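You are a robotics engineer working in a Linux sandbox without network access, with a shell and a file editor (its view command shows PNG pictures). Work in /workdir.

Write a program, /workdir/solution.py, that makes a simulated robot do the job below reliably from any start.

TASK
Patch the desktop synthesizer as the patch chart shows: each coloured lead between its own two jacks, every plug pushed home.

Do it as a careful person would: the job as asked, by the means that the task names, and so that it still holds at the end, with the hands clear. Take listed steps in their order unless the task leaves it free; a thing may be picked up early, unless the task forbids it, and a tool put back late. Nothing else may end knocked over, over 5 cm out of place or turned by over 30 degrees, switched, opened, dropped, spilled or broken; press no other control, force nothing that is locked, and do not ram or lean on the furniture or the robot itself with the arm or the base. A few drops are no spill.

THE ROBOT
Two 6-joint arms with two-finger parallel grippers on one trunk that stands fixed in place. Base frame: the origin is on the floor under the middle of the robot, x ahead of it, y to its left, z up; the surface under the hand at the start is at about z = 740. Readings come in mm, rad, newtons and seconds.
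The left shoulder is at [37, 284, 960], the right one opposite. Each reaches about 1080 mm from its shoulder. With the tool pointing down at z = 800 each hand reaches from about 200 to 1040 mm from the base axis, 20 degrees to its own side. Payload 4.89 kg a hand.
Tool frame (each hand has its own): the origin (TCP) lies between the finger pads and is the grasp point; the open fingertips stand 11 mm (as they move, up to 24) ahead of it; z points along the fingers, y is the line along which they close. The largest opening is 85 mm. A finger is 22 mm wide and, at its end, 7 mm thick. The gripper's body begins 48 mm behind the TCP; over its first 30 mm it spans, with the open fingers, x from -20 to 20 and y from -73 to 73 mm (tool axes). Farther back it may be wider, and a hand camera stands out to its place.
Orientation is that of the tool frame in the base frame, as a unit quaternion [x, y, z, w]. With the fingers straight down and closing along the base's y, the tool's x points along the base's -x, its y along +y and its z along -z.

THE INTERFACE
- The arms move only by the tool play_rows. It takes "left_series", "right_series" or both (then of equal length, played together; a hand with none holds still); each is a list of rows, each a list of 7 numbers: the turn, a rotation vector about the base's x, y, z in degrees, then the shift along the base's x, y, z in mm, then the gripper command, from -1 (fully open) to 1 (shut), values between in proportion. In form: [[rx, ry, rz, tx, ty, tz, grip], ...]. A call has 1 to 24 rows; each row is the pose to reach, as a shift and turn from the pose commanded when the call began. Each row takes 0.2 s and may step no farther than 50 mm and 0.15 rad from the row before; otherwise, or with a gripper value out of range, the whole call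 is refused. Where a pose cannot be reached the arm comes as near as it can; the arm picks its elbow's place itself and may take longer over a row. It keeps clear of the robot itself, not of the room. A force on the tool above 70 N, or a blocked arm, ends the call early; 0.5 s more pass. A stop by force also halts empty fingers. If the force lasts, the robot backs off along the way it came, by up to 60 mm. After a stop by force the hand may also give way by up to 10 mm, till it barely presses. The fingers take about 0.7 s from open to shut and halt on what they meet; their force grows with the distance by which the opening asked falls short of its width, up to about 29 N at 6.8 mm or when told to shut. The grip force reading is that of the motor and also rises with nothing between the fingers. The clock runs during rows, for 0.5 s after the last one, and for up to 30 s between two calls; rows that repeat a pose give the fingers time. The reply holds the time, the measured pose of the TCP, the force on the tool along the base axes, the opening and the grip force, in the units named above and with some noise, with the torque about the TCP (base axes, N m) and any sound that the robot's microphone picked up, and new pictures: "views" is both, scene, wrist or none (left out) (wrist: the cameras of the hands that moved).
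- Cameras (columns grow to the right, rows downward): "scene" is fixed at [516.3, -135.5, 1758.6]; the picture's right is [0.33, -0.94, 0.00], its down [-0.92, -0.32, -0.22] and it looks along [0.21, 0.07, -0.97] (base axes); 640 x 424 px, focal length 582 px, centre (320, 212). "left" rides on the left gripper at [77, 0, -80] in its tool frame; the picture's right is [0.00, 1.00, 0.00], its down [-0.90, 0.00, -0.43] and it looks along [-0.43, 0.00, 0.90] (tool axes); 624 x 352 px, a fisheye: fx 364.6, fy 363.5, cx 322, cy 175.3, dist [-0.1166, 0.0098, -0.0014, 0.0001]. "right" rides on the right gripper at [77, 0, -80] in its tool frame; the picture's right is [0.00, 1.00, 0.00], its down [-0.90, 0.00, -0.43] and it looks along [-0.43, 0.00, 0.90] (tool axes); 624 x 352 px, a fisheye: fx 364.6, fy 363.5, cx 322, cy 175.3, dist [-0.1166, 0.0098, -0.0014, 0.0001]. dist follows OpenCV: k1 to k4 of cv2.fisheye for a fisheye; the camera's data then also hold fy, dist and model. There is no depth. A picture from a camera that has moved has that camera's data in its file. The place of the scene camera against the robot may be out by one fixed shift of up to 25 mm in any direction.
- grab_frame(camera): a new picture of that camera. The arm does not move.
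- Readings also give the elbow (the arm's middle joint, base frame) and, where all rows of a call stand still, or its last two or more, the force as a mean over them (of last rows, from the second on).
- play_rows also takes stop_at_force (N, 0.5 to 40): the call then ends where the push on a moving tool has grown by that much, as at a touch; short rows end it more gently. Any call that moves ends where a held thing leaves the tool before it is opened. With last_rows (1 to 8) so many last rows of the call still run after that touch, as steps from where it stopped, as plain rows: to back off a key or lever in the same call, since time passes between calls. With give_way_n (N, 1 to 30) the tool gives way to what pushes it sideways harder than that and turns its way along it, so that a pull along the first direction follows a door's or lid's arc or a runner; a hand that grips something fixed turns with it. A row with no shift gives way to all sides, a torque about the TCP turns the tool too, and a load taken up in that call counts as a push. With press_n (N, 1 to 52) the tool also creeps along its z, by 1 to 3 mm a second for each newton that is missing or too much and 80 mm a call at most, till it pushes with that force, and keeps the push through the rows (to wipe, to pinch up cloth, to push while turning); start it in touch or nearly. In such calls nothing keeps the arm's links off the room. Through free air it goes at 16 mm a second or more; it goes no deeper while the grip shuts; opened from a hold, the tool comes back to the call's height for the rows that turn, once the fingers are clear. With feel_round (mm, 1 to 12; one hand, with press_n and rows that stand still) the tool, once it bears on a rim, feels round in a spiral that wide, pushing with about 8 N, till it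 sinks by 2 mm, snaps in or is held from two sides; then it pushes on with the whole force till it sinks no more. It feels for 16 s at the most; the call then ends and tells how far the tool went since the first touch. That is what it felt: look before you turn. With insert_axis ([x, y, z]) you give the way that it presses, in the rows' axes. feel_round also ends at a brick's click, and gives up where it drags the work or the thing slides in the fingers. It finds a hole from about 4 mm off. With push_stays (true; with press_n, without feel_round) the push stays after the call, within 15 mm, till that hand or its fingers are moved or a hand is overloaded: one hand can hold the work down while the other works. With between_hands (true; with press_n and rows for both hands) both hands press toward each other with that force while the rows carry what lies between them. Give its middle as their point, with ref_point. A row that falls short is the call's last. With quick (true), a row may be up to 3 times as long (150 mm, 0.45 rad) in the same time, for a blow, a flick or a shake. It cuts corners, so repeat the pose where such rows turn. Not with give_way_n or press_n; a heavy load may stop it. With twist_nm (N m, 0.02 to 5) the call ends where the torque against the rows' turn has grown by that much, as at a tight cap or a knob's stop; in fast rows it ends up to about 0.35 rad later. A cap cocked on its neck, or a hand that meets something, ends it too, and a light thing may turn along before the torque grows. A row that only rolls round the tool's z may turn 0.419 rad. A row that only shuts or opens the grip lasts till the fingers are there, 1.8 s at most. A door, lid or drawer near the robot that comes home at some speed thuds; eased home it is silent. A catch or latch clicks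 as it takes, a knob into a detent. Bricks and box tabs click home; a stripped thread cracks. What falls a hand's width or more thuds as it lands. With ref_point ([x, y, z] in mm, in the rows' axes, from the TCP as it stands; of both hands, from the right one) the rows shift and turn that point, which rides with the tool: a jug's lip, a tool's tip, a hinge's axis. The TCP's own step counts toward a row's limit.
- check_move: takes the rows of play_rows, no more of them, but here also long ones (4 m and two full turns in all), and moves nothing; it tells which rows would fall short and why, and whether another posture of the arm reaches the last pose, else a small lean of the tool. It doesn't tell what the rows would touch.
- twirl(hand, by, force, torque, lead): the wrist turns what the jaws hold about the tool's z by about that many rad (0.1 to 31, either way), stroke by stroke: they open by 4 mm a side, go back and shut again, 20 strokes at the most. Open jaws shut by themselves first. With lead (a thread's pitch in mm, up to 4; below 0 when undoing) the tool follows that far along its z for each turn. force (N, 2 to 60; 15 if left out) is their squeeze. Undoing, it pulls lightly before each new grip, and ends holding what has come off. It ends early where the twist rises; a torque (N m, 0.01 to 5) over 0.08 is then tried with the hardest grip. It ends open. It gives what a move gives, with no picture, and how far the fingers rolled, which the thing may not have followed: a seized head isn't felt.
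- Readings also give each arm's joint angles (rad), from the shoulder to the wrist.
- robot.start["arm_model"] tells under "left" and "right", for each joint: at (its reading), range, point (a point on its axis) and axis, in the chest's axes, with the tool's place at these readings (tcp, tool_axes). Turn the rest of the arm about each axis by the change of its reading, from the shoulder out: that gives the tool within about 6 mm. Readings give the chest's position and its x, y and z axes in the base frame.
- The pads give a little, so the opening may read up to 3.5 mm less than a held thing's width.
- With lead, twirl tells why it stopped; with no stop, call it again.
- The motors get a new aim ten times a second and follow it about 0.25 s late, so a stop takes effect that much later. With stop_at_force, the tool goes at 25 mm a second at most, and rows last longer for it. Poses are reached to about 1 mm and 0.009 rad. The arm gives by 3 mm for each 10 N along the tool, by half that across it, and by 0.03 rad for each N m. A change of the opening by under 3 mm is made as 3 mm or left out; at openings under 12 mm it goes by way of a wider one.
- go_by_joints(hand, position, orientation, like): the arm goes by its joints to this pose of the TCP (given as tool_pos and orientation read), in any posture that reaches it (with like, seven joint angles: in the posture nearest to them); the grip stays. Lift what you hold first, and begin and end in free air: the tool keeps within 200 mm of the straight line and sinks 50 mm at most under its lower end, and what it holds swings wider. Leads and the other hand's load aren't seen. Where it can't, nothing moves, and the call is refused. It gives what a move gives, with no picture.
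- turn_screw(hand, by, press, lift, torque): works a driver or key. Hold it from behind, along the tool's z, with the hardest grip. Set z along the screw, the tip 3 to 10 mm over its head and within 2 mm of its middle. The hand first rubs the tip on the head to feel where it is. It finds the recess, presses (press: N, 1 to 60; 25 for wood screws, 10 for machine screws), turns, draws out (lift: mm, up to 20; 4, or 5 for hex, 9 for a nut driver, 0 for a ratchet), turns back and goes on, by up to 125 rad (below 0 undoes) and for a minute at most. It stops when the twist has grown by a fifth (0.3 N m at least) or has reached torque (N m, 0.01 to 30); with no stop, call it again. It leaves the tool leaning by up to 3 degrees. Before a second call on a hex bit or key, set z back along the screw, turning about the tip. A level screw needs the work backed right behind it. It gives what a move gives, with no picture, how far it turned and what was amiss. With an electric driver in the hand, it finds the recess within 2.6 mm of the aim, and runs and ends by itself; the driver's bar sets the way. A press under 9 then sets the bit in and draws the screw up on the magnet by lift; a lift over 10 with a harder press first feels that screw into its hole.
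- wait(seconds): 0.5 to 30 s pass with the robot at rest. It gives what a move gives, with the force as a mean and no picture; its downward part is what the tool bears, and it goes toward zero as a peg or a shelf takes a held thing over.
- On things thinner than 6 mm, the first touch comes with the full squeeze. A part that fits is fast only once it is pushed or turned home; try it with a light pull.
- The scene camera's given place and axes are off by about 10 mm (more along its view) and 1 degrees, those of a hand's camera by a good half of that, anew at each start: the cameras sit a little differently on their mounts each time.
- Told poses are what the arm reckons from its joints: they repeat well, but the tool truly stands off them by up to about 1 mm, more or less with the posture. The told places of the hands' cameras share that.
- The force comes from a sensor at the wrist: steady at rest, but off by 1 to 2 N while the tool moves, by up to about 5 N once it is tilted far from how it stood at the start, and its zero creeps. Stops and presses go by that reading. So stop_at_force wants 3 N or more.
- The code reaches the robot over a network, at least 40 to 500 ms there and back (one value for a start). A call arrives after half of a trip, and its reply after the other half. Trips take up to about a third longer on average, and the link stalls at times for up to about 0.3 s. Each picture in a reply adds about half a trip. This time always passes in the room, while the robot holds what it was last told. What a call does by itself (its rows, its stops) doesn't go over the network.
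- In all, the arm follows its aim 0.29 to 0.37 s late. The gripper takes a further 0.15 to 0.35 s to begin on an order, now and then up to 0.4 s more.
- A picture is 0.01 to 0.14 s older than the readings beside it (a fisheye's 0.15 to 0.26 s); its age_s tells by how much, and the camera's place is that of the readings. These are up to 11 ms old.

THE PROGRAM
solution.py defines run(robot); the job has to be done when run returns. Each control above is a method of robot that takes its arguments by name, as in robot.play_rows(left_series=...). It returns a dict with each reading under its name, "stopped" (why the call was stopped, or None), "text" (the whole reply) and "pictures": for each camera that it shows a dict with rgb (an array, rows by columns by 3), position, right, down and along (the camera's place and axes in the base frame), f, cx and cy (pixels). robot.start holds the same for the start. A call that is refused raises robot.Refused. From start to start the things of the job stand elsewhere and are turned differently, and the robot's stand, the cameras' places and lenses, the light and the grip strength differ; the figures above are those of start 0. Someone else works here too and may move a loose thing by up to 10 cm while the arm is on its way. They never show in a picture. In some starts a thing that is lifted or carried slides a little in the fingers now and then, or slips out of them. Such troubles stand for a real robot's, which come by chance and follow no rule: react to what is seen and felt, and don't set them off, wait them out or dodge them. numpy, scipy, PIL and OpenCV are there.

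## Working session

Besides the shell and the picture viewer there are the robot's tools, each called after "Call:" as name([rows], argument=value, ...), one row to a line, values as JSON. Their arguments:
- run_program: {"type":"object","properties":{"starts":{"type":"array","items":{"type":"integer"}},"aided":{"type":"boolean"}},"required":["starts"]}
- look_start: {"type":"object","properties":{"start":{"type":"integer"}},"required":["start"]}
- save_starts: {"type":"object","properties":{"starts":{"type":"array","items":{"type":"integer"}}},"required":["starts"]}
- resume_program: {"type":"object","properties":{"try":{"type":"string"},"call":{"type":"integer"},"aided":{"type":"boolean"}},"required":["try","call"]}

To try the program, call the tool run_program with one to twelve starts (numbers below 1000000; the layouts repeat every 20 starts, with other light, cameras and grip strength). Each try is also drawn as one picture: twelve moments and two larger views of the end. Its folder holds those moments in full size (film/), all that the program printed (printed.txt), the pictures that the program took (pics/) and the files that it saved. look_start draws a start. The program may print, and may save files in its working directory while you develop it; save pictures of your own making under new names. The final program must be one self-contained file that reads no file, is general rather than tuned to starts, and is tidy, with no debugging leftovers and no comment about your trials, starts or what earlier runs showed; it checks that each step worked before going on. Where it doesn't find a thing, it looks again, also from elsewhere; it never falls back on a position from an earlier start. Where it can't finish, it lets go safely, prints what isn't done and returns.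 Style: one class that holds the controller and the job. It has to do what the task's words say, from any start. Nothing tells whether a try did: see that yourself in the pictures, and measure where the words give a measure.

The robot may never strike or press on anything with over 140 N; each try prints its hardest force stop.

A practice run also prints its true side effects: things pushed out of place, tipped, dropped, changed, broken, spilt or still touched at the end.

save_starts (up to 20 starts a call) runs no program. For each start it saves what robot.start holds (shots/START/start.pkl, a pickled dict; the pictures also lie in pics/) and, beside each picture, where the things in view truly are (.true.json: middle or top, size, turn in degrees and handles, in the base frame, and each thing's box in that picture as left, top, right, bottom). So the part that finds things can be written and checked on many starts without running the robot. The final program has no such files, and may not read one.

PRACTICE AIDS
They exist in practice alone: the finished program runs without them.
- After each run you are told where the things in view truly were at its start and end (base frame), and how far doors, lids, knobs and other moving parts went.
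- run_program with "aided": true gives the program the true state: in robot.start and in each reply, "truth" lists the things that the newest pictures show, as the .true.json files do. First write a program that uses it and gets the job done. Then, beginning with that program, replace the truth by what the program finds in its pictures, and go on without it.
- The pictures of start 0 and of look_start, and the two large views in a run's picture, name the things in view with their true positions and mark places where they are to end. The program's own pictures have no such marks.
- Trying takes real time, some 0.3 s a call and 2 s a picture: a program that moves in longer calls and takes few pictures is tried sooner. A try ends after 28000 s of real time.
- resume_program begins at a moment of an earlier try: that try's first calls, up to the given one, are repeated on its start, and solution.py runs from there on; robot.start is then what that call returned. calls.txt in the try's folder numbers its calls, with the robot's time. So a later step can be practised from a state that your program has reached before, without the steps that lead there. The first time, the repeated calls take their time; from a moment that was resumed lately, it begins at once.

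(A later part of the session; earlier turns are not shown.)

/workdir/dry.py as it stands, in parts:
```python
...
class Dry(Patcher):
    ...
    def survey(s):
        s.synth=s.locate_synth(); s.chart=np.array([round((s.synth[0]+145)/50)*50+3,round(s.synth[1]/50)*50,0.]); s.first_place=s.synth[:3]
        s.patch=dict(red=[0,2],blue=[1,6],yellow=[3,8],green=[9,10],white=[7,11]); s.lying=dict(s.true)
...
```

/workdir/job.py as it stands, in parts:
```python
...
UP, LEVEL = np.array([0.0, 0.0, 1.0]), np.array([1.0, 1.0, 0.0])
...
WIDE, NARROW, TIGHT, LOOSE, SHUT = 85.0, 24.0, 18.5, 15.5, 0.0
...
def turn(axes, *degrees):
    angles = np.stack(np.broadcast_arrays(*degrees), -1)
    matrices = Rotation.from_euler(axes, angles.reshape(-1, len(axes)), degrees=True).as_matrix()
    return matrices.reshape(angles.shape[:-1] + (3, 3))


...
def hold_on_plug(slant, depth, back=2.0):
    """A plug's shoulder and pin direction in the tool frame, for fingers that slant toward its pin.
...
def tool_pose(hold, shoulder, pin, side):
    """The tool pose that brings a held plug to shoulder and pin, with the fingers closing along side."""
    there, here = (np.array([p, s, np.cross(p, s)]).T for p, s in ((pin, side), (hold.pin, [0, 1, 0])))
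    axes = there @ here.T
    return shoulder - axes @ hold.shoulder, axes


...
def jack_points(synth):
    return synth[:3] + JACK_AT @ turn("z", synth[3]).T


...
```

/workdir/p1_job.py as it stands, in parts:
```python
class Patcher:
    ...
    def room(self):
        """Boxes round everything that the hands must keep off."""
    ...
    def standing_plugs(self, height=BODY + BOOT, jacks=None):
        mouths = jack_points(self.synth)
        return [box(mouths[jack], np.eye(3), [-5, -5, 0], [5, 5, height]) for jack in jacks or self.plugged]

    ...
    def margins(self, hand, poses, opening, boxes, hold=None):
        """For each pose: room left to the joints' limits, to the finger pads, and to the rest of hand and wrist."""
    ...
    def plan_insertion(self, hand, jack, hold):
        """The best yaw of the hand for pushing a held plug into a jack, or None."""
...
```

View /workdir/tmp/a.png

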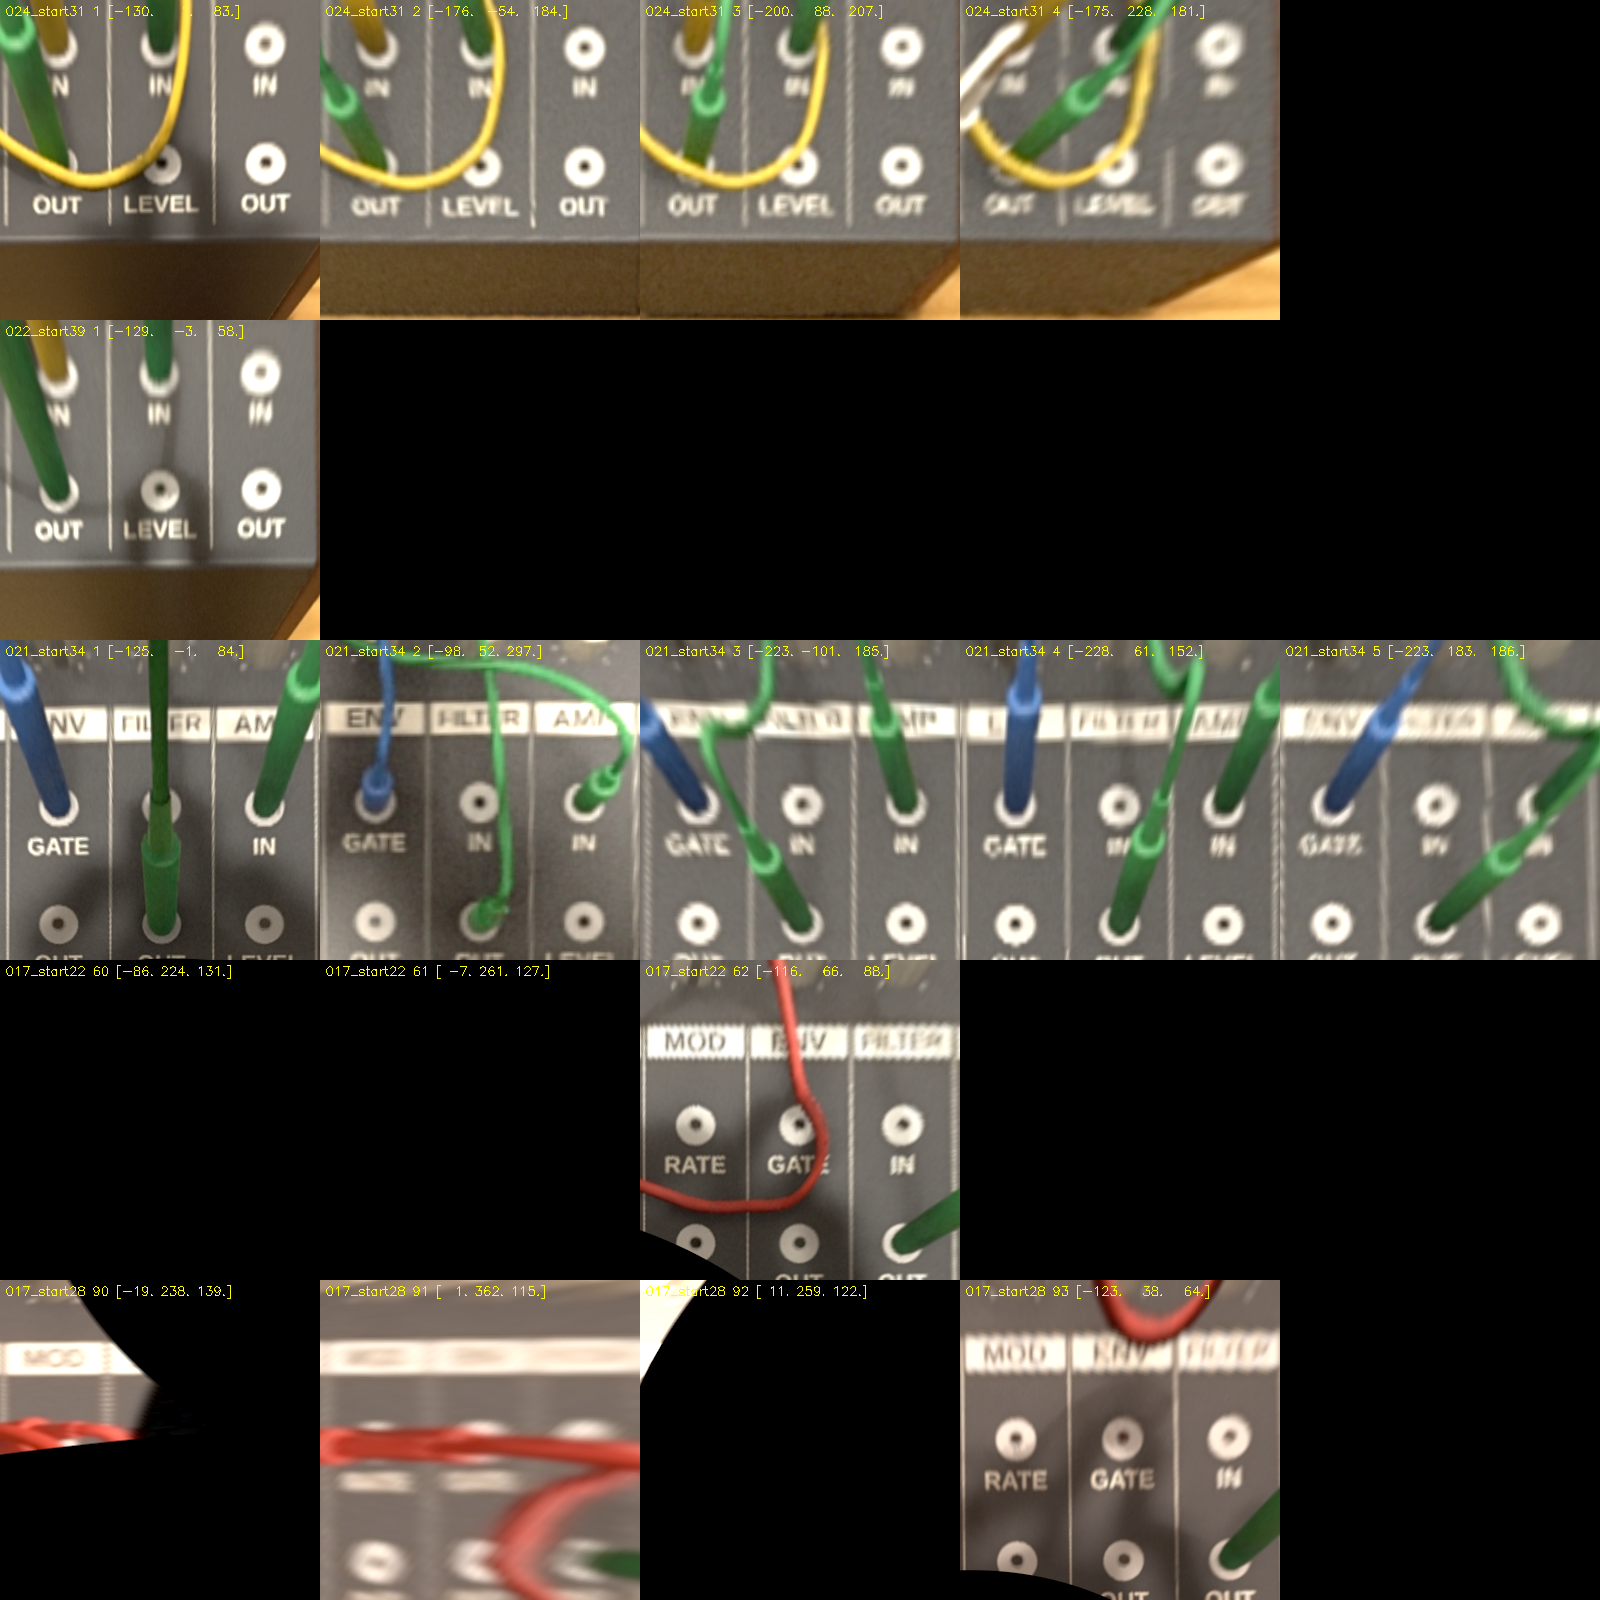

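```bash
cd /workdir && sed -n 1,60p dry.py
```

```text
"""kinematic dry run of the planning on all layouts"""
from job import *
import pickle,sys,traceback
from plan_view import things
np.set_printoptions(precision=0,suppress=True,linewidth=200)
class Fake:
    class Refused(Exception): pass
    def __init__(s,k):
        s.start=pickle.load(open(f'shots/{k}/start.pkl','rb')); s.r=dict(s.start); s.t=0
    def play_rows(s,**k):
        r=dict(s.r); s.t+=0.7
        for h in HANDS:
            rows=k.get(h+'_series')
            if not rows: continue
            a=np.array([[0]*7]+rows,float); assert len(rows)<=24
            d=length(np.diff(a[:,3:6],axis=0)); assert d.max()<=50
            R=Rotation.from_rotvec(np.radians(a[:,:3])); assert (R[1:]*R[:-1].inv()).magnitude().max()<=0.15
            s.t+=np.maximum(0.2,d/25 if 'stop_at_force' in k else 0).sum() if 'stop_at_force' in k else 0.2*len(rows)
            r[h+'_tool_pos']=np.array(r[h+'_tool_pos'])+a[-1,3:6]; r[h+'_orientation']=(R[-1]*Rotation.from_quat(r[h+'_orientation'])).as_quat()
            r[h+'_opening']=max((1-a[-1,6])*42.5,11.5)
        r['stopped']=None; r['text']='snap'; s.r=r; return r
class Dry(Patcher):
    def __init__(s,k):
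        super().__init__(Fake(k)); s.k=k; s.log=[]
        s.true={c:[plug_at(np.array(x['centre'])+10*p,p,score=.9,credit=.9) for x in things(k) if x['name']==c+' mini plug' for p in [turn('z',x['yaw']+90)[:,0]]] for c in COLOURS}
    def note(s,*w):
        if w[0].strip() in('route',):
            if w[1]<-3: s.log.append('route%.0f%s'%(w[1],w[2]))
            else: s.log.append('%d/%d'%w[2])
        if w[0]=='place': s.log.append('place%s@%d r%.1f'%(((w[1]-s.synth[:3])@turn('z',s.synth[3]))[:2].round().astype(int),w[2],w[6]))
        if w[0] in('draw','free from foot'): s.log.append(w[0])
        if w[0]=='grasp': s.log.append('%s%d%s'%(w[1].hand[0],w[1].slant,'' if w[1].direct else 'MOVE'))
    def view(s,hand,d): return None
    def survey(s):
        s.synth=s.locate_synth(); s.chart=np.array([round((s.synth[0]+145)/50)*50+3,round(s.synth[1]/50)*50,0.]); s.first_place=s.synth[:3]
        s.patch=dict(red=[0,2],blue=[1,6],yellow=[3,8],green=[9,10],white=[7,11]); s.lying=dict(s.true)
    def search(s,c):
        s.log.append('\n   '+c); s.overview(np.mean([p.middle for p in s.lying[c]],0)); s.desk_views=[None]
        for p in s.lying[c]: p.score=.9
        return s.lying[c]
    def examine(s,hand,c,plug):
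        above=unit(UP+[-.3,0,0]); across=unit(np.cross(plug.pin,above))
        for side in(-1,1): s.look(hand,plug.middle,190,above+.8*side*across+.3*UP)
        return plug,[]
    def look_at_synth(s,hand): s.look(hand,s.jack_field(),260,[-.25,0,1],s.synth[3])
    def force(s,h):
        hold=s.hold[h]
        if hold is None: return np.zeros(3)
        t,a=s.pose(h); return UP*2*max(s.synth[2]-(t+a@hold.shoulder)[2],0)*(abs((a@hold.pin)[2])>0.99)
    def register(s,v,j): return jack_points(s.synth)[j]
    def move_synth(s,by,end): s.synth=s.synth+[*by,0]
    def inspect(s):
        hand="left" if s.synth[1]>0 else "right"; s.look_at_synth(hand)
        for y in(-.5,0,.5): s.look(hand,s.jack_field(),260,turn('z',s.synth[3])@[-.7,y,.65],s.synth[3])
    def attempt(s,step,*a):
        step(*a); return True
import job
def run(k):
    d=Dry(k); x0=d.locate_synth()[0]
    job.open_desk=lambda v,c:None; job.project=lambda v,p,o=project: p if v is None else o(v,p); job.sample=lambda im,p,*a,o=sample: ((p[...,0]>x0-170)&(p[...,0]<x0+100))*1. if im is None else o(im,p,*a)
```

```bash
cd /workdir && cat > t24.py <<'E'
from dry import *
for k in range(0,20):
    d=Dry(k); d.survey(); d.plugged={0,2,9,10}
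    out=[]
    for slant in (50,39,27):
        hold=hold_on_plug(slant,5); yaws=d.synth[3]+np.arange(-90,-29,10); mouth=jack_points(d.synth)[8]
        home=[tool_pose(hold,mouth,-UP,turn('z',y)[:,1]) for y in yaws]
        j,_,r=d.margins('right',home,NARROW,d.room()+d.standing_plugs())
        c=d.margins('right',home,NARROW,d.standing_plugs(80))[2]
        y=d.plan_insertion('right',8,hold)
        out.append('s%d j%s c%s -> %s'%(slant,j.round(),c.round(),None if y is None else round(y-d.synth[3])))
    print(k,d.synth.round(),*out,sep='\n    ' if k<3 else ' ') if k<3 else print(k,d.synth.round(),[o.split('->')[1] for o in out],out[0].split(' c')[0])
E
OMP_NUM_THREADS=1 python3 t24.py
```

```text
0
    [ 755. -158.  790.    4.]
    s50 j[28. 26. 26. 27. 30. 35. 40.] c[ -9.   3.   0.  -7. -11. -11. -13.] -> 0
    s39 j[19. 16. 15. 16. 20. 26. 33.] c[-19. -14.   1.  -6. -10. -10. -13.] -> 0
    s27 j[ 9.  5.  3.  4.  9. 16. 26.] c[-43. -24.  -7. -11.  -6. -12. -10.] -> 0
1
    [747. -16. 790.   0.]
    s50 j[32. 29. 27. 26. 27. 29. 33.] c[ -9.   3.  -0.  -7. -11. -10. -12.] -> 0
    s39 j[22. 20. 17. 15. 15. 18. 23.] c[-19. -14.   1.  -5. -10. -11. -13.] -> 0
    s27 j[-11.  11.   7.   4.   3.   7.  13.] c[-43. -24.  -7. -11.  -6. -12. -10.] -> 0
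2
    [633.  62. 790.   9.]
    s50 j[32. 29. 27. 26. 26. 28. 32.] c[ -9.   3.   0.  -7. -11. -11. -13.] -> 0
    s39 j[25. 21. 17. 15. 15. 18. 22.] c[-19. -14.   1.  -6. -10. -10. -13.] -> 0
    s27 j[18. 12.  7.  4.  3.  6. 12.] c[-43. -24.  -7. -11.  -6. -12. -10.] -> 0
3 [705. -79. 790.   4.] [' 0', ' 0', ' 0'] s50 j[30. 27. 26. 26. 28. 31. 36.]
4 [ 801. -140.  790.    4.] [' 0', ' 0', ' 0'] s50 j[28. 26. 26. 27. 30. 35. 40.]
5 [ 809. -146.  790.    3.] [' 0', ' 0', ' 0'] s50 j[28. 26. 26. 27. 30. 34. 40.]
6 [761. -37. 790.  -1.] [' 0', ' 0', ' 0'] s50 j[32. 29. 27. 26. 27. 29. 33.]
7 [ 771. -102.  790.   -5.] [' 0', ' 0', ' 0'] s50 j[32. 29. 27. 26. 27. 29. 33.]
8 [ 821. -106.  790.    9.] [' 0', ' 0', ' 0'] s50 j[27. 26. 26. 28. 31. 36. 42.]
9 [775.  30. 790.  -2.] [' 0', ' 0', ' 0'] s50 j[-10.  19.  28.  26.  26.  28.  31.]
10 [651. -34. 790.   0.] [' 0', ' 0', ' 0'] s50 j[33. 30. 27. 26. 26. 28. 31.]
11 [631. -10. 790.   1.] [' 0', ' 0', ' 0'] s50 j[33. 30. 28. 26. 26. 28. 31.]
12 [744. -83. 790.  -4.] [' 0', ' 0', ' 0'] s50 j[32. 29. 27. 26. 27. 29. 32.]
13 [791. -74. 790.   8.] [' 0', ' 0', ' 0'] s50 j[28. 26. 26. 27. 30. 34. 39.]
14 [662. -63. 790.   9.] [' 0', ' 0', ' 0'] s50 j[29. 27. 26. 26. 28. 32. 37.]
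15 [ 716. -138.  790.   -3.] [' 0', ' 0', ' 0'] s50 j[30. 28. 26. 26. 27. 30. 35.]
16 [ 744. -131.  790.   -6.] [' 0', ' 0', ' 0'] s50 j[31. 29. 27. 26. 27. 29. 33.]
17 [705.  11. 790.  -8.] [' 0', ' 0', ' 0'] s50 j[30. 33. 29. 27. 26. 26. 28.]
18 [833. -98. 790.  -3.] [' 0', ' 0', ' 0'] s50 j[19. 28. 26. 26. 27. 30. 35.]
19 [787. -80. 790. -15.] [' 0', ' 0', ' 0'] s50 j[19. 32. 29. 27. 26. 27. 29.]
```

```bash
cd /workdir && cat mk.sh && wc -l p0_head.py p1_job.py p2_dev.py && cat p0_head.py
```

```text
cat p0_head.py p1_job.py > job.py; cat job.py p2_dev.py > solution.py; python3 -c "import solution"
  514 p0_head.py
  989 p1_job.py
   67 p2_dev.py
 1570 total
"""Patch the desktop synthesizer as its chart shows. Lengths are in mm, forces in N, angles in degrees."""
from itertools import product
from types import SimpleNamespace

import cv2
import numpy as np
from scipy.optimize import least_squares, minimize
from scipy.spatial.transform import Rotation

HANDS = ("left", "right")
SIDE, OTHER = {"left": 1.0, "right": -1.0}, {"left": "right", "right": "left"}
UP, LEVEL = np.array([0.0, 0.0, 1.0]), np.array([1.0, 1.0, 0.0])
TOOL_DOWN = np.diag([-1.0, 1.0, -1.0])
CAMERA_AT = np.array([77.0, 0.0, -80.0])
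CAMERA_AXES = Rotation.from_euler("YZ", [-25.5, 90], degrees=True).as_matrix()
WIDE, NARROW, TIGHT, LOOSE, SHUT = 85.0, 24.0, 18.5, 15.5, 0.0
FINGER_TIP, FINGER_HALF = 24.3, 11.0

TABLE = 740.0
SYNTH_HALF = np.array([90.0, 162.0, 25.0])
JACKS = list(product(range(7), range(2)))
JACK_AT = np.array([[-12.0 - 48.0 * row, 42.0 * (3 - column), 0.0] for column, row in JACKS])
CHART_LEAN = 30.0
CHART_DOTS = np.array([[0.0, 55.4 * (3 - column), 203.5 - 63.5 * row] for column, row in JACKS])
FEET, FOOT_RADIUS = np.array([[x, y, -50.0] for x in (-65, 65) for y in (-125, 125)]), 11.0
DESK_HALF, DESK_DEPTH = 490.0, 352.0  # how far the desk reaches beside and before the chart

COLOURS = ("red", "blue", "yellow", "green", "white")
PIN, BODY, BOOT, PLUG_RADIUS = 14.0, 24.0, 10.0, 5.9
LOOP = 205.0  # how far a lead that is folded in two reaches behind its plugs
SPAN = 340.0  # how far apart a lead's plugs may be held
TETHER = 250.0  # how far a loose plug may lie from the jack that the lead's other end goes to
HANG = 345.0  # how far a lead hangs below the plug by which it is held
PECKS = [(0, 0)] + [(x * way, y) for x, y in ((1.4, 0), (2.8, 0), (0.7, 1.3), (0.7, -1.3), (4.2, 0), (2.1, 1.3), (2.1, -1.3),
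                                              (5.6, 0)) for way in (-1, 1)]
SLANTS_TO_PLUG, SLANTS_TO_MOVE = (50, 45, 55, 60, 39, 33, 27), (10, 0, 20, -10, 30, -20, 40, 50, 60)


# Geometry

def unit(v):
    v = np.asarray(v, float)
    return v / np.maximum(length(v)[..., None], 1e-9)


def length(v):
    return np.linalg.norm(v, axis=-1)


def turn(axes, *degrees):
    angles = np.stack(np.broadcast_arrays(*degrees), -1)
    matrices = Rotation.from_euler(axes, angles.reshape(-1, len(axes)), degrees=True).as_matrix()
    return matrices.reshape(angles.shape[:-1] + (3, 3))


def from_rotvec(v):
    return Rotation.from_rotvec(v).as_matrix()


def rotvec(matrix):
    return Rotation.from_matrix(matrix).as_rotvec()


def ramp(value, zero, one):
    return np.clip((value - zero) / (one - zero), 0, 1)


def circle(count):
    around = np.arange(count) * 2 * np.pi / count
    return np.stack([np.cos(around), np.sin(around), 0 * around], 1)


def sphere(count):
    z = np.linspace(-1, 1, count)
    around = np.arange(count) * np.pi * (3 - np.sqrt(5))
    return np.stack([np.sqrt(1 - z * z) * np.cos(around), np.sqrt(1 - z * z) * np.sin(around), z], 1)


def plane_points(origin, axes, half_x, half_y, step):
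    """A raster of points on the plane through origin that the first two axes span."""
    a, b = np.meshgrid(np.arange(-half_x, half_x + step / 2, step),
                       np.arange(-half_y, half_y + step / 2, step), indexing="ij")
    return origin + a[..., None] * axes[:, 0] + b[..., None] * axes[:, 1]


def box(origin, axes, low, high):
    low, high = np.array(low, float), np.array(high, float)
    return origin + axes @ (low + high) / 2, axes, (high - low) / 2


def box_distance(boxes, points):
    """Signed distance from each point to the nearest box."""
    nearest = np.full(points.shape[:-1], np.inf)
    for centre, axes, half in boxes:
        beyond = abs((points - centre) @ axes) - half
        nearest = np.minimum(nearest, length(np.maximum(beyond, 0)) + np.minimum(beyond.max(-1), 0))
    return nearest


# The hand and the arm

def hand_shape(opening):
    """Spheres (x, y, z, radius in the tool frame) that cover the finger pads, and the rest of the hand."""
    half = opening / 2
    tip = FINGER_TIP - 13.3 * ramp(opening, 11, WIDE) ** 2
    pads = [(x, side * (half + y), tip - z, 0) for x in (-FINGER_HALF, FINGER_HALF) for side in (-1, 1)
            for y, z in ((0, 0), (7, 0), (0, 9), (7, 6), (13, 9))]
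    rest = [(x, side * (half + y), tip - z, 3) for x in (-10, 10) for side in (-1, 1)
            for y in (2, 12) for z in (20, 29, 38)]
    rest += [(x, side * y, z, 9) for x in (-11, 11) for side in (-1, 1) for z in np.arange(-24, -100, -10.0)
             for y in np.linspace(half + 6, np.interp(z, [-70, -24], [58 + half / 5, half + 21]), 4)]
    rest += [(0, 0, z, 41) for z in (-95, -120, -145, -170)] + [(0, 0, z, 54) for z in (-205, -242)]
    rest += [(83, 0, -98, 21), (60, 0, -110, 14)]
    rest += [(-46, y, z, 12) for y in (-11, 11) for z in (-94, -113)]
    return np.array(pads, float), np.array(rest, float)


def arm_posture(shoulder, side, tcp, axes):
    """For tool poses: the arm's azimuth and three wrist angles, its stretch, and points along the wrist."""
    wrist = tcp - 242 * axes[..., 2]
    out = wrist - shoulder
    azimuth = np.degrees(np.arctan2(out[:, 1], out[:, 0]) + side * np.arcsin(np.minimum(133.3 / length(out[:, :2]), 1)))
    plane = turn("z", azimuth)
    angles = Rotation.from_matrix(plane.transpose(0, 2, 1) @ axes @ TOOL_DOWN).as_euler("YXZ", degrees=True)
    bend = wrist - 99.7 * turn("ZY", azimuth, angles[:, 0])[..., 0]
    forearm = bend + side * 133.3 * plane[..., 1]
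    links = np.stack([(wrist + bend) / 2, bend, (bend + forearm) / 2, forearm,
                      forearm + 90 * unit(shoulder - forearm)], 1)
    return np.column_stack([azimuth, angles]), length(forearm - shoulder), links


def gaze(eye, target, yaw):
    """Tool pose that puts the hand camera at eye, looking at target, the hand facing yaw."""
    along = unit(target - eye)
    right = turn("z", yaw)[:, 1]
    right = unit(right - along * (right @ along))
    axes = np.array([right, np.cross(along, right), along]).T @ CAMERA_AXES.T
    return eye - axes @ CAMERA_AT, axes


def hold_on_plug(slant, depth, back=2.0):
    """A plug's shoulder and pin direction in the tool frame, for fingers that slant toward its pin.

    The pads' leading corner reaches depth past the plug's axis; the other stays back behind its shoulder.
    """
    pin, across = turn("y", -slant)[:, [0, 2]].T
    along = np.array([FINGER_HALF, 0, FINGER_TIP]) @ pin + back
    beside = np.array([-FINGER_HALF, 0, FINGER_TIP]) @ across - depth
    return SimpleNamespace(shoulder=along * pin + beside * across, pin=pin)


def tool_pose(hold, shoulder, pin, side):
    """The tool pose that brings a held plug to shoulder and pin, with the fingers closing along side."""
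    there, here = (np.array([p, s, np.cross(p, s)]).T for p, s in ((pin, side), (hold.pin, [0, 1, 0])))
    axes = there @ here.T
    return shoulder - axes @ hold.shoulder, axes


def pin_pose(site, depth, offset=(0, 0)):
    """The tool pose that has the held plug's tip at a depth under a jack's mouth, and off its middle by offset."""
    return tool_pose(site.hold, site.mouth + site.axes @ [*offset, PIN - depth], -UP, site.axes[:, 1])


# Cameras

def make_view(picture):
    """A picture with its camera's told pose and lens."""
    u, _, vt = np.linalg.svd(np.array([picture["right"], picture["down"], picture["along"]], float).T)
    return SimpleNamespace(
        rgb=picture["rgb"], pos=np.array(picture["position"], float), axes=u @ vt,
        focal=np.array([picture["f"], picture.get("fy", picture["f"])]),
        centre=np.array([picture["cx"], picture["cy"]]),
        dist=picture["dist"] if picture.get("model") == "fisheye" else None)


def remounted(view, mount):
    """The view with its camera shifted and turned on its mount."""
    return SimpleNamespace(**{**vars(view), "pos": view.pos + view.axes @ mount[:3],
                              "axes": view.axes @ from_rotvec(np.radians(mount[3:]))})


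def project(view, points):
    local = (points - view.pos) @ view.axes
    radius = np.maximum(np.hypot(local[..., 0], local[..., 1]), 1e-9)
    angle = np.minimum(np.arctan2(radius, local[..., 2]), 1.4)
    spread = np.tan(angle) if view.dist is None else angle * np.polyval([*view.dist[::-1], 1], angle ** 2)
    return local[..., :2] * (spread / radius)[..., None] * view.focal + view.centre


def sample(image, pixels, outside=0):
    flat = pixels.astype(np.float32).reshape(-1, 2)
    grid = np.resize(flat, (len(flat) // 1024 + 1, 1024, 2))
    values = cv2.remap(image, grid, None, cv2.INTER_LINEAR, borderValue=(outside,) * 4)
    return values.reshape((-1,) + image.shape[2:])[:len(flat)].reshape(pixels.shape[:-1] + image.shape[2:])


def peaks(response, points, window, least):
    """Local maxima of a raster, placed to a fraction of its step."""
    top = (response >= cv2.dilate(response, np.ones((window, window), np.uint8))) & (response > least)
    top[[0, -1]] = top[:, [0, -1]] = False
    i, j = np.nonzero(top)
    found = points[i, j]
    for di, dj in ((1, 0), (0, 1)):
        before, at, after = response[i - di, j - dj], response[i, j], response[i + di, j + dj]
        shift = (before - after) / (2 * (before + after - 2 * at) - 1e-9)
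        found = found + shift[:, None] * (points[di, dj] - points[0, 0])
    return found


def disc(radius):
    return cv2.getStructuringElement(cv2.MORPH_ELLIPSE, (2 * int(radius) + 1,) * 2)


# The synthesizer: its pose is [x, y, z of the panel, yaw]

def jack_points(synth):
    return synth[:3] + JACK_AT @ turn("z", synth[3]).T


def wall_distance(synth, points):
    """How far points lie outside the synthesizer as seen from above; below zero inside."""
    return box_distance([(synth[:3], turn("z", synth[3]), SYNTH_HALF * [1, 1, 100])], points)


def loop_distance(plugs, points):
    """How far points lie from the middle line of a lead that is folded in two."""
    start, pin = np.mean([plug.middle for plug in plugs], axis=0), unit(sum(plug.pin for plug in plugs))
    behind = np.clip((start - points) @ pin, 0, LOOP - 20)
    return length((points - start + behind[..., None] * pin) * LEVEL)


def find_rings(view, points, step, least):
    """The middles of bright jack rings on a raster of points."""
    grey = sample(np.log(view.rgb.mean(2, dtype=np.float32) + 10), project(view, points), 3.5)
    radius = np.hypot(*np.meshgrid(*[np.arange(-int(11 / step), int(11 / step) + 1) * step] * 2))
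    ring = (ramp(radius, 8 + step / 2, 8 - step / 2) * ramp(radius, 2.2 - step / 2, 2.2 + step / 2)).astype(np.float32)
    ring -= ring.mean()
    mean = cv2.blur(grey, ring.shape)
    spread = np.sqrt(np.maximum(cv2.blur(grey * grey, ring.shape) - mean * mean, 0.01))
    response = cv2.filter2D(grey, -1, ring) / (spread * ring.std() * ring.size)
    return peaks(response, points, 2 * int(7.5 / step) + 1, least)


def find_synth(view, around, reach):
    """Search a view for the grid of jacks; gives how many jacks support it, and the pose."""
    rings = find_rings(view, plane_points(around, np.eye(3), *reach, 1.5), 1.5, 0.7)
    grey = view.rgb.mean(2, dtype=np.float32)
    best = (0, None)
    gaps = rings[:, None] - rings[None]
    for a, b in zip(*np.nonzero(abs(length(gaps) - 42) < 3)):
        yaw = np.degrees(np.arctan2(-gaps[a, b, 0], gaps[a, b, 1]))
        for offset in JACK_AT if abs(yaw) < 60 else ():
            synth = np.append(rings[a] - turn("z", yaw) @ offset, yaw)
            for _ in range(2):
                distance = length(jack_points(synth)[:, None] - rings)
                hit = distance.min(1) < 7
                if hit.sum() < 4:
                    break
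                model, seen = JACK_AT[hit] @ [1, 1j, 0], rings[distance.argmin(1)[hit]] @ [1, 1j, 0]
                spin = np.angle(np.vdot(model - model.mean(), seen - seen.mean()))
                middle = seen.mean() - model.mean() * np.exp(1j * spin)
                synth = np.array([middle.real, middle.imag, around[2], np.degrees(spin)])
            else:
                # The bright name strip behind the far row, and the dark panel before it, fix row and column.
                strip, panel = (sample(grey, project(view, jack_points(synth)[::2] + turn("z", synth[3]) @ [x, y, 0]))
                                for x, y in ((33, 15), (16, 12)))
                support = hit.sum() + 0.5 * np.sum(strip > 1.5 * panel + 5)
                if support > best[0]:
                    best = (support, synth)
    return best


def jack_sightings(view, synth, within=17, least=0.82):
    """Indices and pixels of the jacks that a view shows near where they are expected."""
    axes = turn("z", synth[3])
    rings = find_rings(view, plane_points(synth[:3] + axes @ [-36, 0, 0], axes, 54, 156, 0.5), 0.5, least)
    if not len(rings):
        return np.zeros(0, int), np.zeros((0, 2))
    distance = length(jack_points(synth)[:, None] - rings)
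    index = np.flatnonzero(distance.min(1) < within)
    return index, project(view, rings[distance.argmin(1)[index]])


def follow_synth(view, synth, index, pixels):
    """The synthesizer's pose, slid and turned on the desk to suit some sighted jacks."""
    def moved(x):
        return synth + [x[0], x[1], 0, x[2]]

    def misfit(x):
        return np.append(project(view, jack_points(moved(x))[index]) - pixels, x * [0.05, 0.05, 0.2])

    return moved(least_squares(misfit, np.zeros(3), loss="soft_l1", f_scale=1.5).x)


def calibrate(views, synth):
    """The camera's true seat on the hand, and the synthesizer's pose, from several views of its jacks."""
    mount = np.zeros(6)
    for _ in range(2):
        seen = [(view, *jack_sightings(remounted(view, mount), synth)) for view in views]

        def misfit(x):
            jacks = jack_points(x[6:])
            errors = [(project(remounted(view, x[:6]), jacks[index]) - pixels).ravel() for view, index, pixels in seen]
            return np.concatenate(errors + [x[:3] / 30, x[3:6] / 3, [3 * (x[8] - TABLE - 2 * SYNTH_HALF[2])]])

        fit = least_squares(misfit, np.concatenate([mount, synth]), loss="soft_l1", f_scale=0.3)
        mount, synth = fit.x[:6], fit.x[6:]
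    columns = {JACKS[jack][0] for _, index, _ in seen for jack in index}
    good = len(columns) == 7 and sum(len(index) >= 4 for _, index, _ in seen) >= 3 and np.median(abs(fit.fun)) < 0.5
    return mount, synth, good


def finger_offset(view, tcp, axes):
    """How far along the tool's y the middle between the fingers appears to lie, by their mirrored edges."""
    across, shifts, out = np.arange(-20, 20.01, 0.1), np.arange(-2.5, 2.51, 0.05), np.arange(3, 15, 0.1)
    flank = tcp + np.stack(np.broadcast_arrays(FINGER_HALF, across, np.arange(-5.0, 22)[:, None]), -1) @ axes.T
    image = cv2.GaussianBlur(sample(np.log(view.rgb.astype(np.float32) + 12), project(view, flank)), (0, 0), 2, sigmaY=0.1)
    edges = np.sqrt(np.median(length(np.gradient(image, axis=1)), axis=0))
    match = [np.corrcoef(np.interp(y - out, across, edges), np.interp(y + out, across, edges))[0, 1] for y in shifts]
    return shifts[np.argmax(match)] if max(match) > 0.6 else 0.0


def colour_cast(views, synth):
    """What white looks like to a camera, taken from the jack rings."""
    rims = jack_points(synth)[:, None] + 5.2 * circle(12)
    colours = np.concatenate([sample(view.rgb, project(view, rims)).reshape(-1, 3) for view in views])
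    colours = colours[(colours.max(1) < 250) & (colours.max(1) > 110)].astype(np.float32)
    return np.median(colours / colours[:, :1], axis=0)


# Colours and the chart: its pose is [x, y of the card's lower edge, yaw]

def shades(view):
    """Per pixel: the balanced red, green and blue, and how warm and how lime the hue is."""
    balanced = cv2.GaussianBlur(view.rgb.astype(np.float32), (0, 0), 0.6) / view.cast
    r, g, b = np.moveaxis(balanced / np.percentile(balanced[..., 0], 85), 2, 0)
    total = r + g + b + 0.1
    return r, g, b, (r - g) / total, (g - b) / total


def likeness(view, colour):
    """Per pixel, how much it has a lead's colour."""
    r, g, b, warm, lime = shades(view)
    if colour == "white":
        like = ramp(abs(warm) + abs(lime), 0.18, 0.06) * ramp(b, 0.36, 0.56)
    elif colour == "red":
        like = ramp(warm - 1.2 * abs(lime), 0.02, 0.2)
    elif colour == "blue":
        like = ramp(-lime - 0.3 * warm, 0.02, 0.16) * ramp(b - r, 0.05, 0.16)
    elif colour == "green":
        like = ramp(np.minimum(-warm, 1.5 * lime), -0.02, 0.14)
    else:
        like = ramp(lime - 0.7 * abs(warm), 0.11, 0.19)
    return (like * ramp(r + g + b, 0.1, 0.3)).astype(np.float32)


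def paleness(view):
    """Per pixel, how much paler it is than the desk round it; NaN in glare and where all is pale."""
    balanced = np.minimum(cv2.GaussianBlur(view.rgb.astype(np.float32), (0, 0), 0.6) / view.cast, 255) + 4
    tint = np.log(balanced.max(2) / balanced.min(2))
    around = cv2.medianBlur(np.clip(tint * 150, 0, 255).astype(np.uint8), 2 * int(22 * view.scale) + 1) / 150
    pale = ramp((around - tint) / np.maximum(around - 0.1, 0.1), 0.12, 0.45)
    pale *= ramp(balanced[..., 2] / np.percentile(balanced[..., 0], 85), 0.1, 0.2)
    # The blurred edge of a blue or green lead on the wood looks pale, too.
    pale *= 1 - cv2.dilate(ramp(np.maximum(likeness(view, "blue"), likeness(view, "green")), 0.2, 0.6), disc(2))
    glare = cv2.morphologyEx(((pale > 0.3) | (around < 0.25)).astype(np.uint8), cv2.MORPH_OPEN, disc(14 * view.scale))
    return np.where((around < 0.25) | (glare > 0), np.nan, pale).astype(np.float32)


def open_desk(view, colour):
    """Per pixel, 1 where it shows the wooden desk or the lead of that colour."""
    r, _, _, warm, lime = shades(view)
    wood = (r > 0.3) & (warm > 0.03) & (warm < 0.25) & (lime > 0.04) & (likeness(view, "yellow") < 0.5)
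    own = cv2.dilate((likeness(view, colour) > 0.5).astype(np.uint8), disc(2)) > 0
    return ((wood | own) & (view.fingers == 0)).astype(np.float32)


def chart_frame(chart):
    return np.array([chart[0], chart[1], TABLE + 54]), turn("ZY", chart[2], CHART_LEAN)


def read_chart(view, synth):
    """The chart's pose and, for each colour, the two jacks that it marks; None where that isn't plain."""
    bright = np.log(cv2.GaussianBlur(view.rgb.max(2).astype(np.float32), (0, 0), 1) + 10)
    rim = CHART_DOTS[:, None] + circle(6)[:, [2, 0, 1]] * np.array([6.5, 14])[:, None, None, None]

    def contrast(chart, shifts=np.zeros((1, 3))):
        origin, axes = chart_frame(chart)
        levels = sample(bright, project(view, origin + rim @ axes.T + shifts[:, None, None, None]), 4)
        return np.clip(np.mean(levels[:, 0] - levels[:, 1], -1), -0.2, 0.6).mean(-1)

    shifts = plane_points(np.zeros(3), np.eye(3), 120, 160, 5).reshape(-1, 3)
    guesses = [np.array([synth[0] + 180, synth[1], yaw]) for yaw in (-10, -5, 0, 5, 10)]
    scores = np.array([contrast(guess, shifts) for guess in guesses])
    best, shift = np.unravel_index(scores.argmax(), scores.shape)
    start = guesses[best] + shifts[shift]
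    chart = minimize(lambda x: -contrast(x)[0], start, method="Nelder-Mead",
                     options={"initial_simplex": start + np.vstack([np.zeros(3), 3 * np.eye(3)]), "maxfev": 150}).x
    origin, axes = chart_frame(chart)
    dots = CHART_DOTS[:, None] + circle(6)[:, [2, 0, 1]] * np.array([1.5, 6])[:, None, None, None]
    patch = {}
    for colour in COLOURS:
        fill = sample(likeness(view, colour), project(view, origin + dots @ axes.T)).mean(-1).min(0)
        first, second, third = np.argsort(-fill)[:3]
        if fill[second] < 0.5 or fill[third] > 0.7 * fill[second]:
            return None
        patch[colour] = sorted([int(first), int(second)])
    return (chart, patch) if len(set(sum(patch.values(), []))) == 2 * len(COLOURS) else None


# Plugs: a sight is a view and its likeness to one colour, NaN where the view can't tell

def plug_at(shoulder, pin, **more):
    return SimpleNamespace(shoulder=shoulder, pin=pin, middle=shoulder - BODY / 2 * pin, **more)


def credit(plugs):
    """How plainly the first of some plugs was seen."""
    return plugs[0].credit if plugs else 0


def outline_match(sights, shoulders, pins, step):
    """Seen coverage, expected coverage and weights round plug poses: each is poses by sights by samples."""
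    s, t = (a.ravel() for a in np.meshgrid(np.arange(-44, PIN + 12, step * 1.3), np.arange(-10, 10.1, step)))
    results = []
    for view, like in sights:
        ray = unit(shoulders - 15 * pins - view.pos)
        cosine = np.sum(ray * pins, -1, keepdims=True)
        sine = np.sqrt(np.maximum(1 - cosine ** 2, 0.04))
        points = shoulders[:, None] + s[:, None] * pins[:, None] + t[:, None] * unit(np.cross(pins, ray))[:, None]
        cap = np.sqrt(np.maximum(PLUG_RADIUS ** 2 - t ** 2, 0)) * abs(cosine)
        body = np.minimum(PLUG_RADIUS - abs(t), (BODY / 2 - abs(s + BODY / 2)) * sine + cap)
        tail = np.minimum(np.interp(s, [-BODY - BOOT - 1, -BODY - BOOT, -BODY], [1.8, 2.4, 3.6]) - abs(t), -s - 12)
        seen = sample(like, project(view, points), np.nan)
        metal = (s > 0) & (s < PIN + 2) & (abs(t) < 2.5) & (body < 0)
        weight = np.isfinite(seen) * sine * np.interp(s, [-44, -34, 6, 10], [0.2, 1, 1, 0.5]) * ~metal
        results.append((np.nan_to_num(seen), ramp(np.maximum(body, tail), -0.6 * step, 0.6 * step), weight))
    return np.moveaxis(np.array(results), 0, 2)


def overlap(seen, expected, weight):
    common, either = (np.sum(join(seen, expected) * weight, (-2, -1)) for join in (np.minimum, np.maximum))
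    return common / (either + 0.01 * seen.shape[-1])


def fit_outline(sights, pose, steps, prior):
    """Fit the parameters of pose(x), which gives shoulder and pin, to a plug's outlines."""
    def misfit(x):
        shoulder, pin = pose(x)
        seen, expected, weight = outline_match(sights, shoulder[None], pin[None], 1.0)
        return np.concatenate([((seen - expected) * np.sqrt(weight)).ravel(), prior(x)])

    def slopes(x):
        return np.array([(misfit(x + d) - misfit(x - d)) / (2 * d.max()) for d in np.diag(steps)]).T

    shoulder, pin = pose(least_squares(misfit, np.zeros(len(steps)), slopes, x_scale=steps, max_nfev=20, xtol=1e-3).x)
    match = outline_match(sights, shoulder[None], pin[None], 1.0)
    return plug_at(shoulder, pin, score=overlap(*match)[0], scores=overlap(*match[:, :, :, None])[0])


def fit_plug(sights, shoulder, pin, floor):
    """Refine a loose plug's pose; it is taken to lie flat on the floor where that fits about as well."""
    middle = shoulder - BODY / 2 * pin

    def free(x):
        direction = unit(pin + x[3:])
        return middle + x[:3] + BODY / 2 * direction, direction

    def flat(x):
        direction = turn("z", x[2]) @ unit(pin * LEVEL)
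        return np.array([middle[0] + x[0], middle[1] + x[1], floor + PLUG_RADIUS]) + BODY / 2 * direction, direction

    plug = fit_outline(sights, free, [0.4] * 3 + [0.02] * 3, lambda x: [*0.02 * x[:3], x[3:] @ pin])
    middle, pin = plug.middle, plug.pin
    if middle[2] < floor + PLUG_RADIUS + 4 and abs(pin[2]) < 0.25:
        lying = fit_outline(sights, flat, [0.4, 0.4, 1], lambda x: 0.02 * x)
        lying.free = plug  # dev
        if lying.score > plug.score - 0.035 or middle[2] < floor + PLUG_RADIUS + 2.4 * (abs(pin[2]) < 0.08):
            return lying
    return plug


def orient_plug(sights, middle, floor):
    """The plug pose about a point that fits the sights best."""
    pins = np.tile(np.vstack([sphere(200), circle(36)]), (3, 1))
    shoulders = middle + pins * np.repeat([8, 12, 16], len(pins) // 3)[:, None]
    lowest = shoulders[:, 2] + np.minimum(PIN * pins[:, 2], -(BODY + BOOT) * pins[:, 2])
    score = overlap(*outline_match(sights, shoulders, pins, 2.0))
    score -= 0.04 * np.maximum(floor - lowest, 0) + 0.05 * abs(pins[:, 2])
    first = score.argmax()
    second = np.where(pins @ pins[first] < 0, score, -1).argmax()
    return max((fit_plug(sights, shoulders[i], pins[i], floor) for i in (first, second)), key=lambda plug: plug.score)


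def thick_spots(sights, around, reach, allowed):
    """Points where the sights agree on something as thick as a plug, the likeliest first."""
    points = plane_points(np.array([*around[:2], TABLE + PLUG_RADIUS]), np.eye(3), *reach, 1.5)
    offsets = np.vstack([np.zeros(3), 3.5 * sphere(12)])
    rise = np.arange(0, 130, 2.0)
    found = []
    for view, like in sights:
        flat = np.nan_to_num(sample(like, project(view, points), np.nan))
        blobs = cv2.GaussianBlur(flat, (0, 0), 2.8) - 0.7 * cv2.GaussianBlur(flat, (0, 0), 9)
        for blob in peaks(blobs, points, 11, 0.28):
            line = blob + rise[:, None] * (view.pos - blob) / (view.pos - blob)[2]
            fill = np.array([sample(other, project(eye, line[:, None] + offsets), np.nan).mean(1) for eye, other in sights])
            support = (np.where(np.isnan(fill), 0, fill - 0.45).sum(0) + 0.15 * (rise == 0)) * allowed(line)
            if support.max() > 0.3:
                found.append((support.max(), line[support.argmax()]))
    spots = []
    for _, point in sorted(found, key=lambda item: -item[0]):
        if all(length(point - other) > 13 for other in spots):
            spots.append(point)
    return spots
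```

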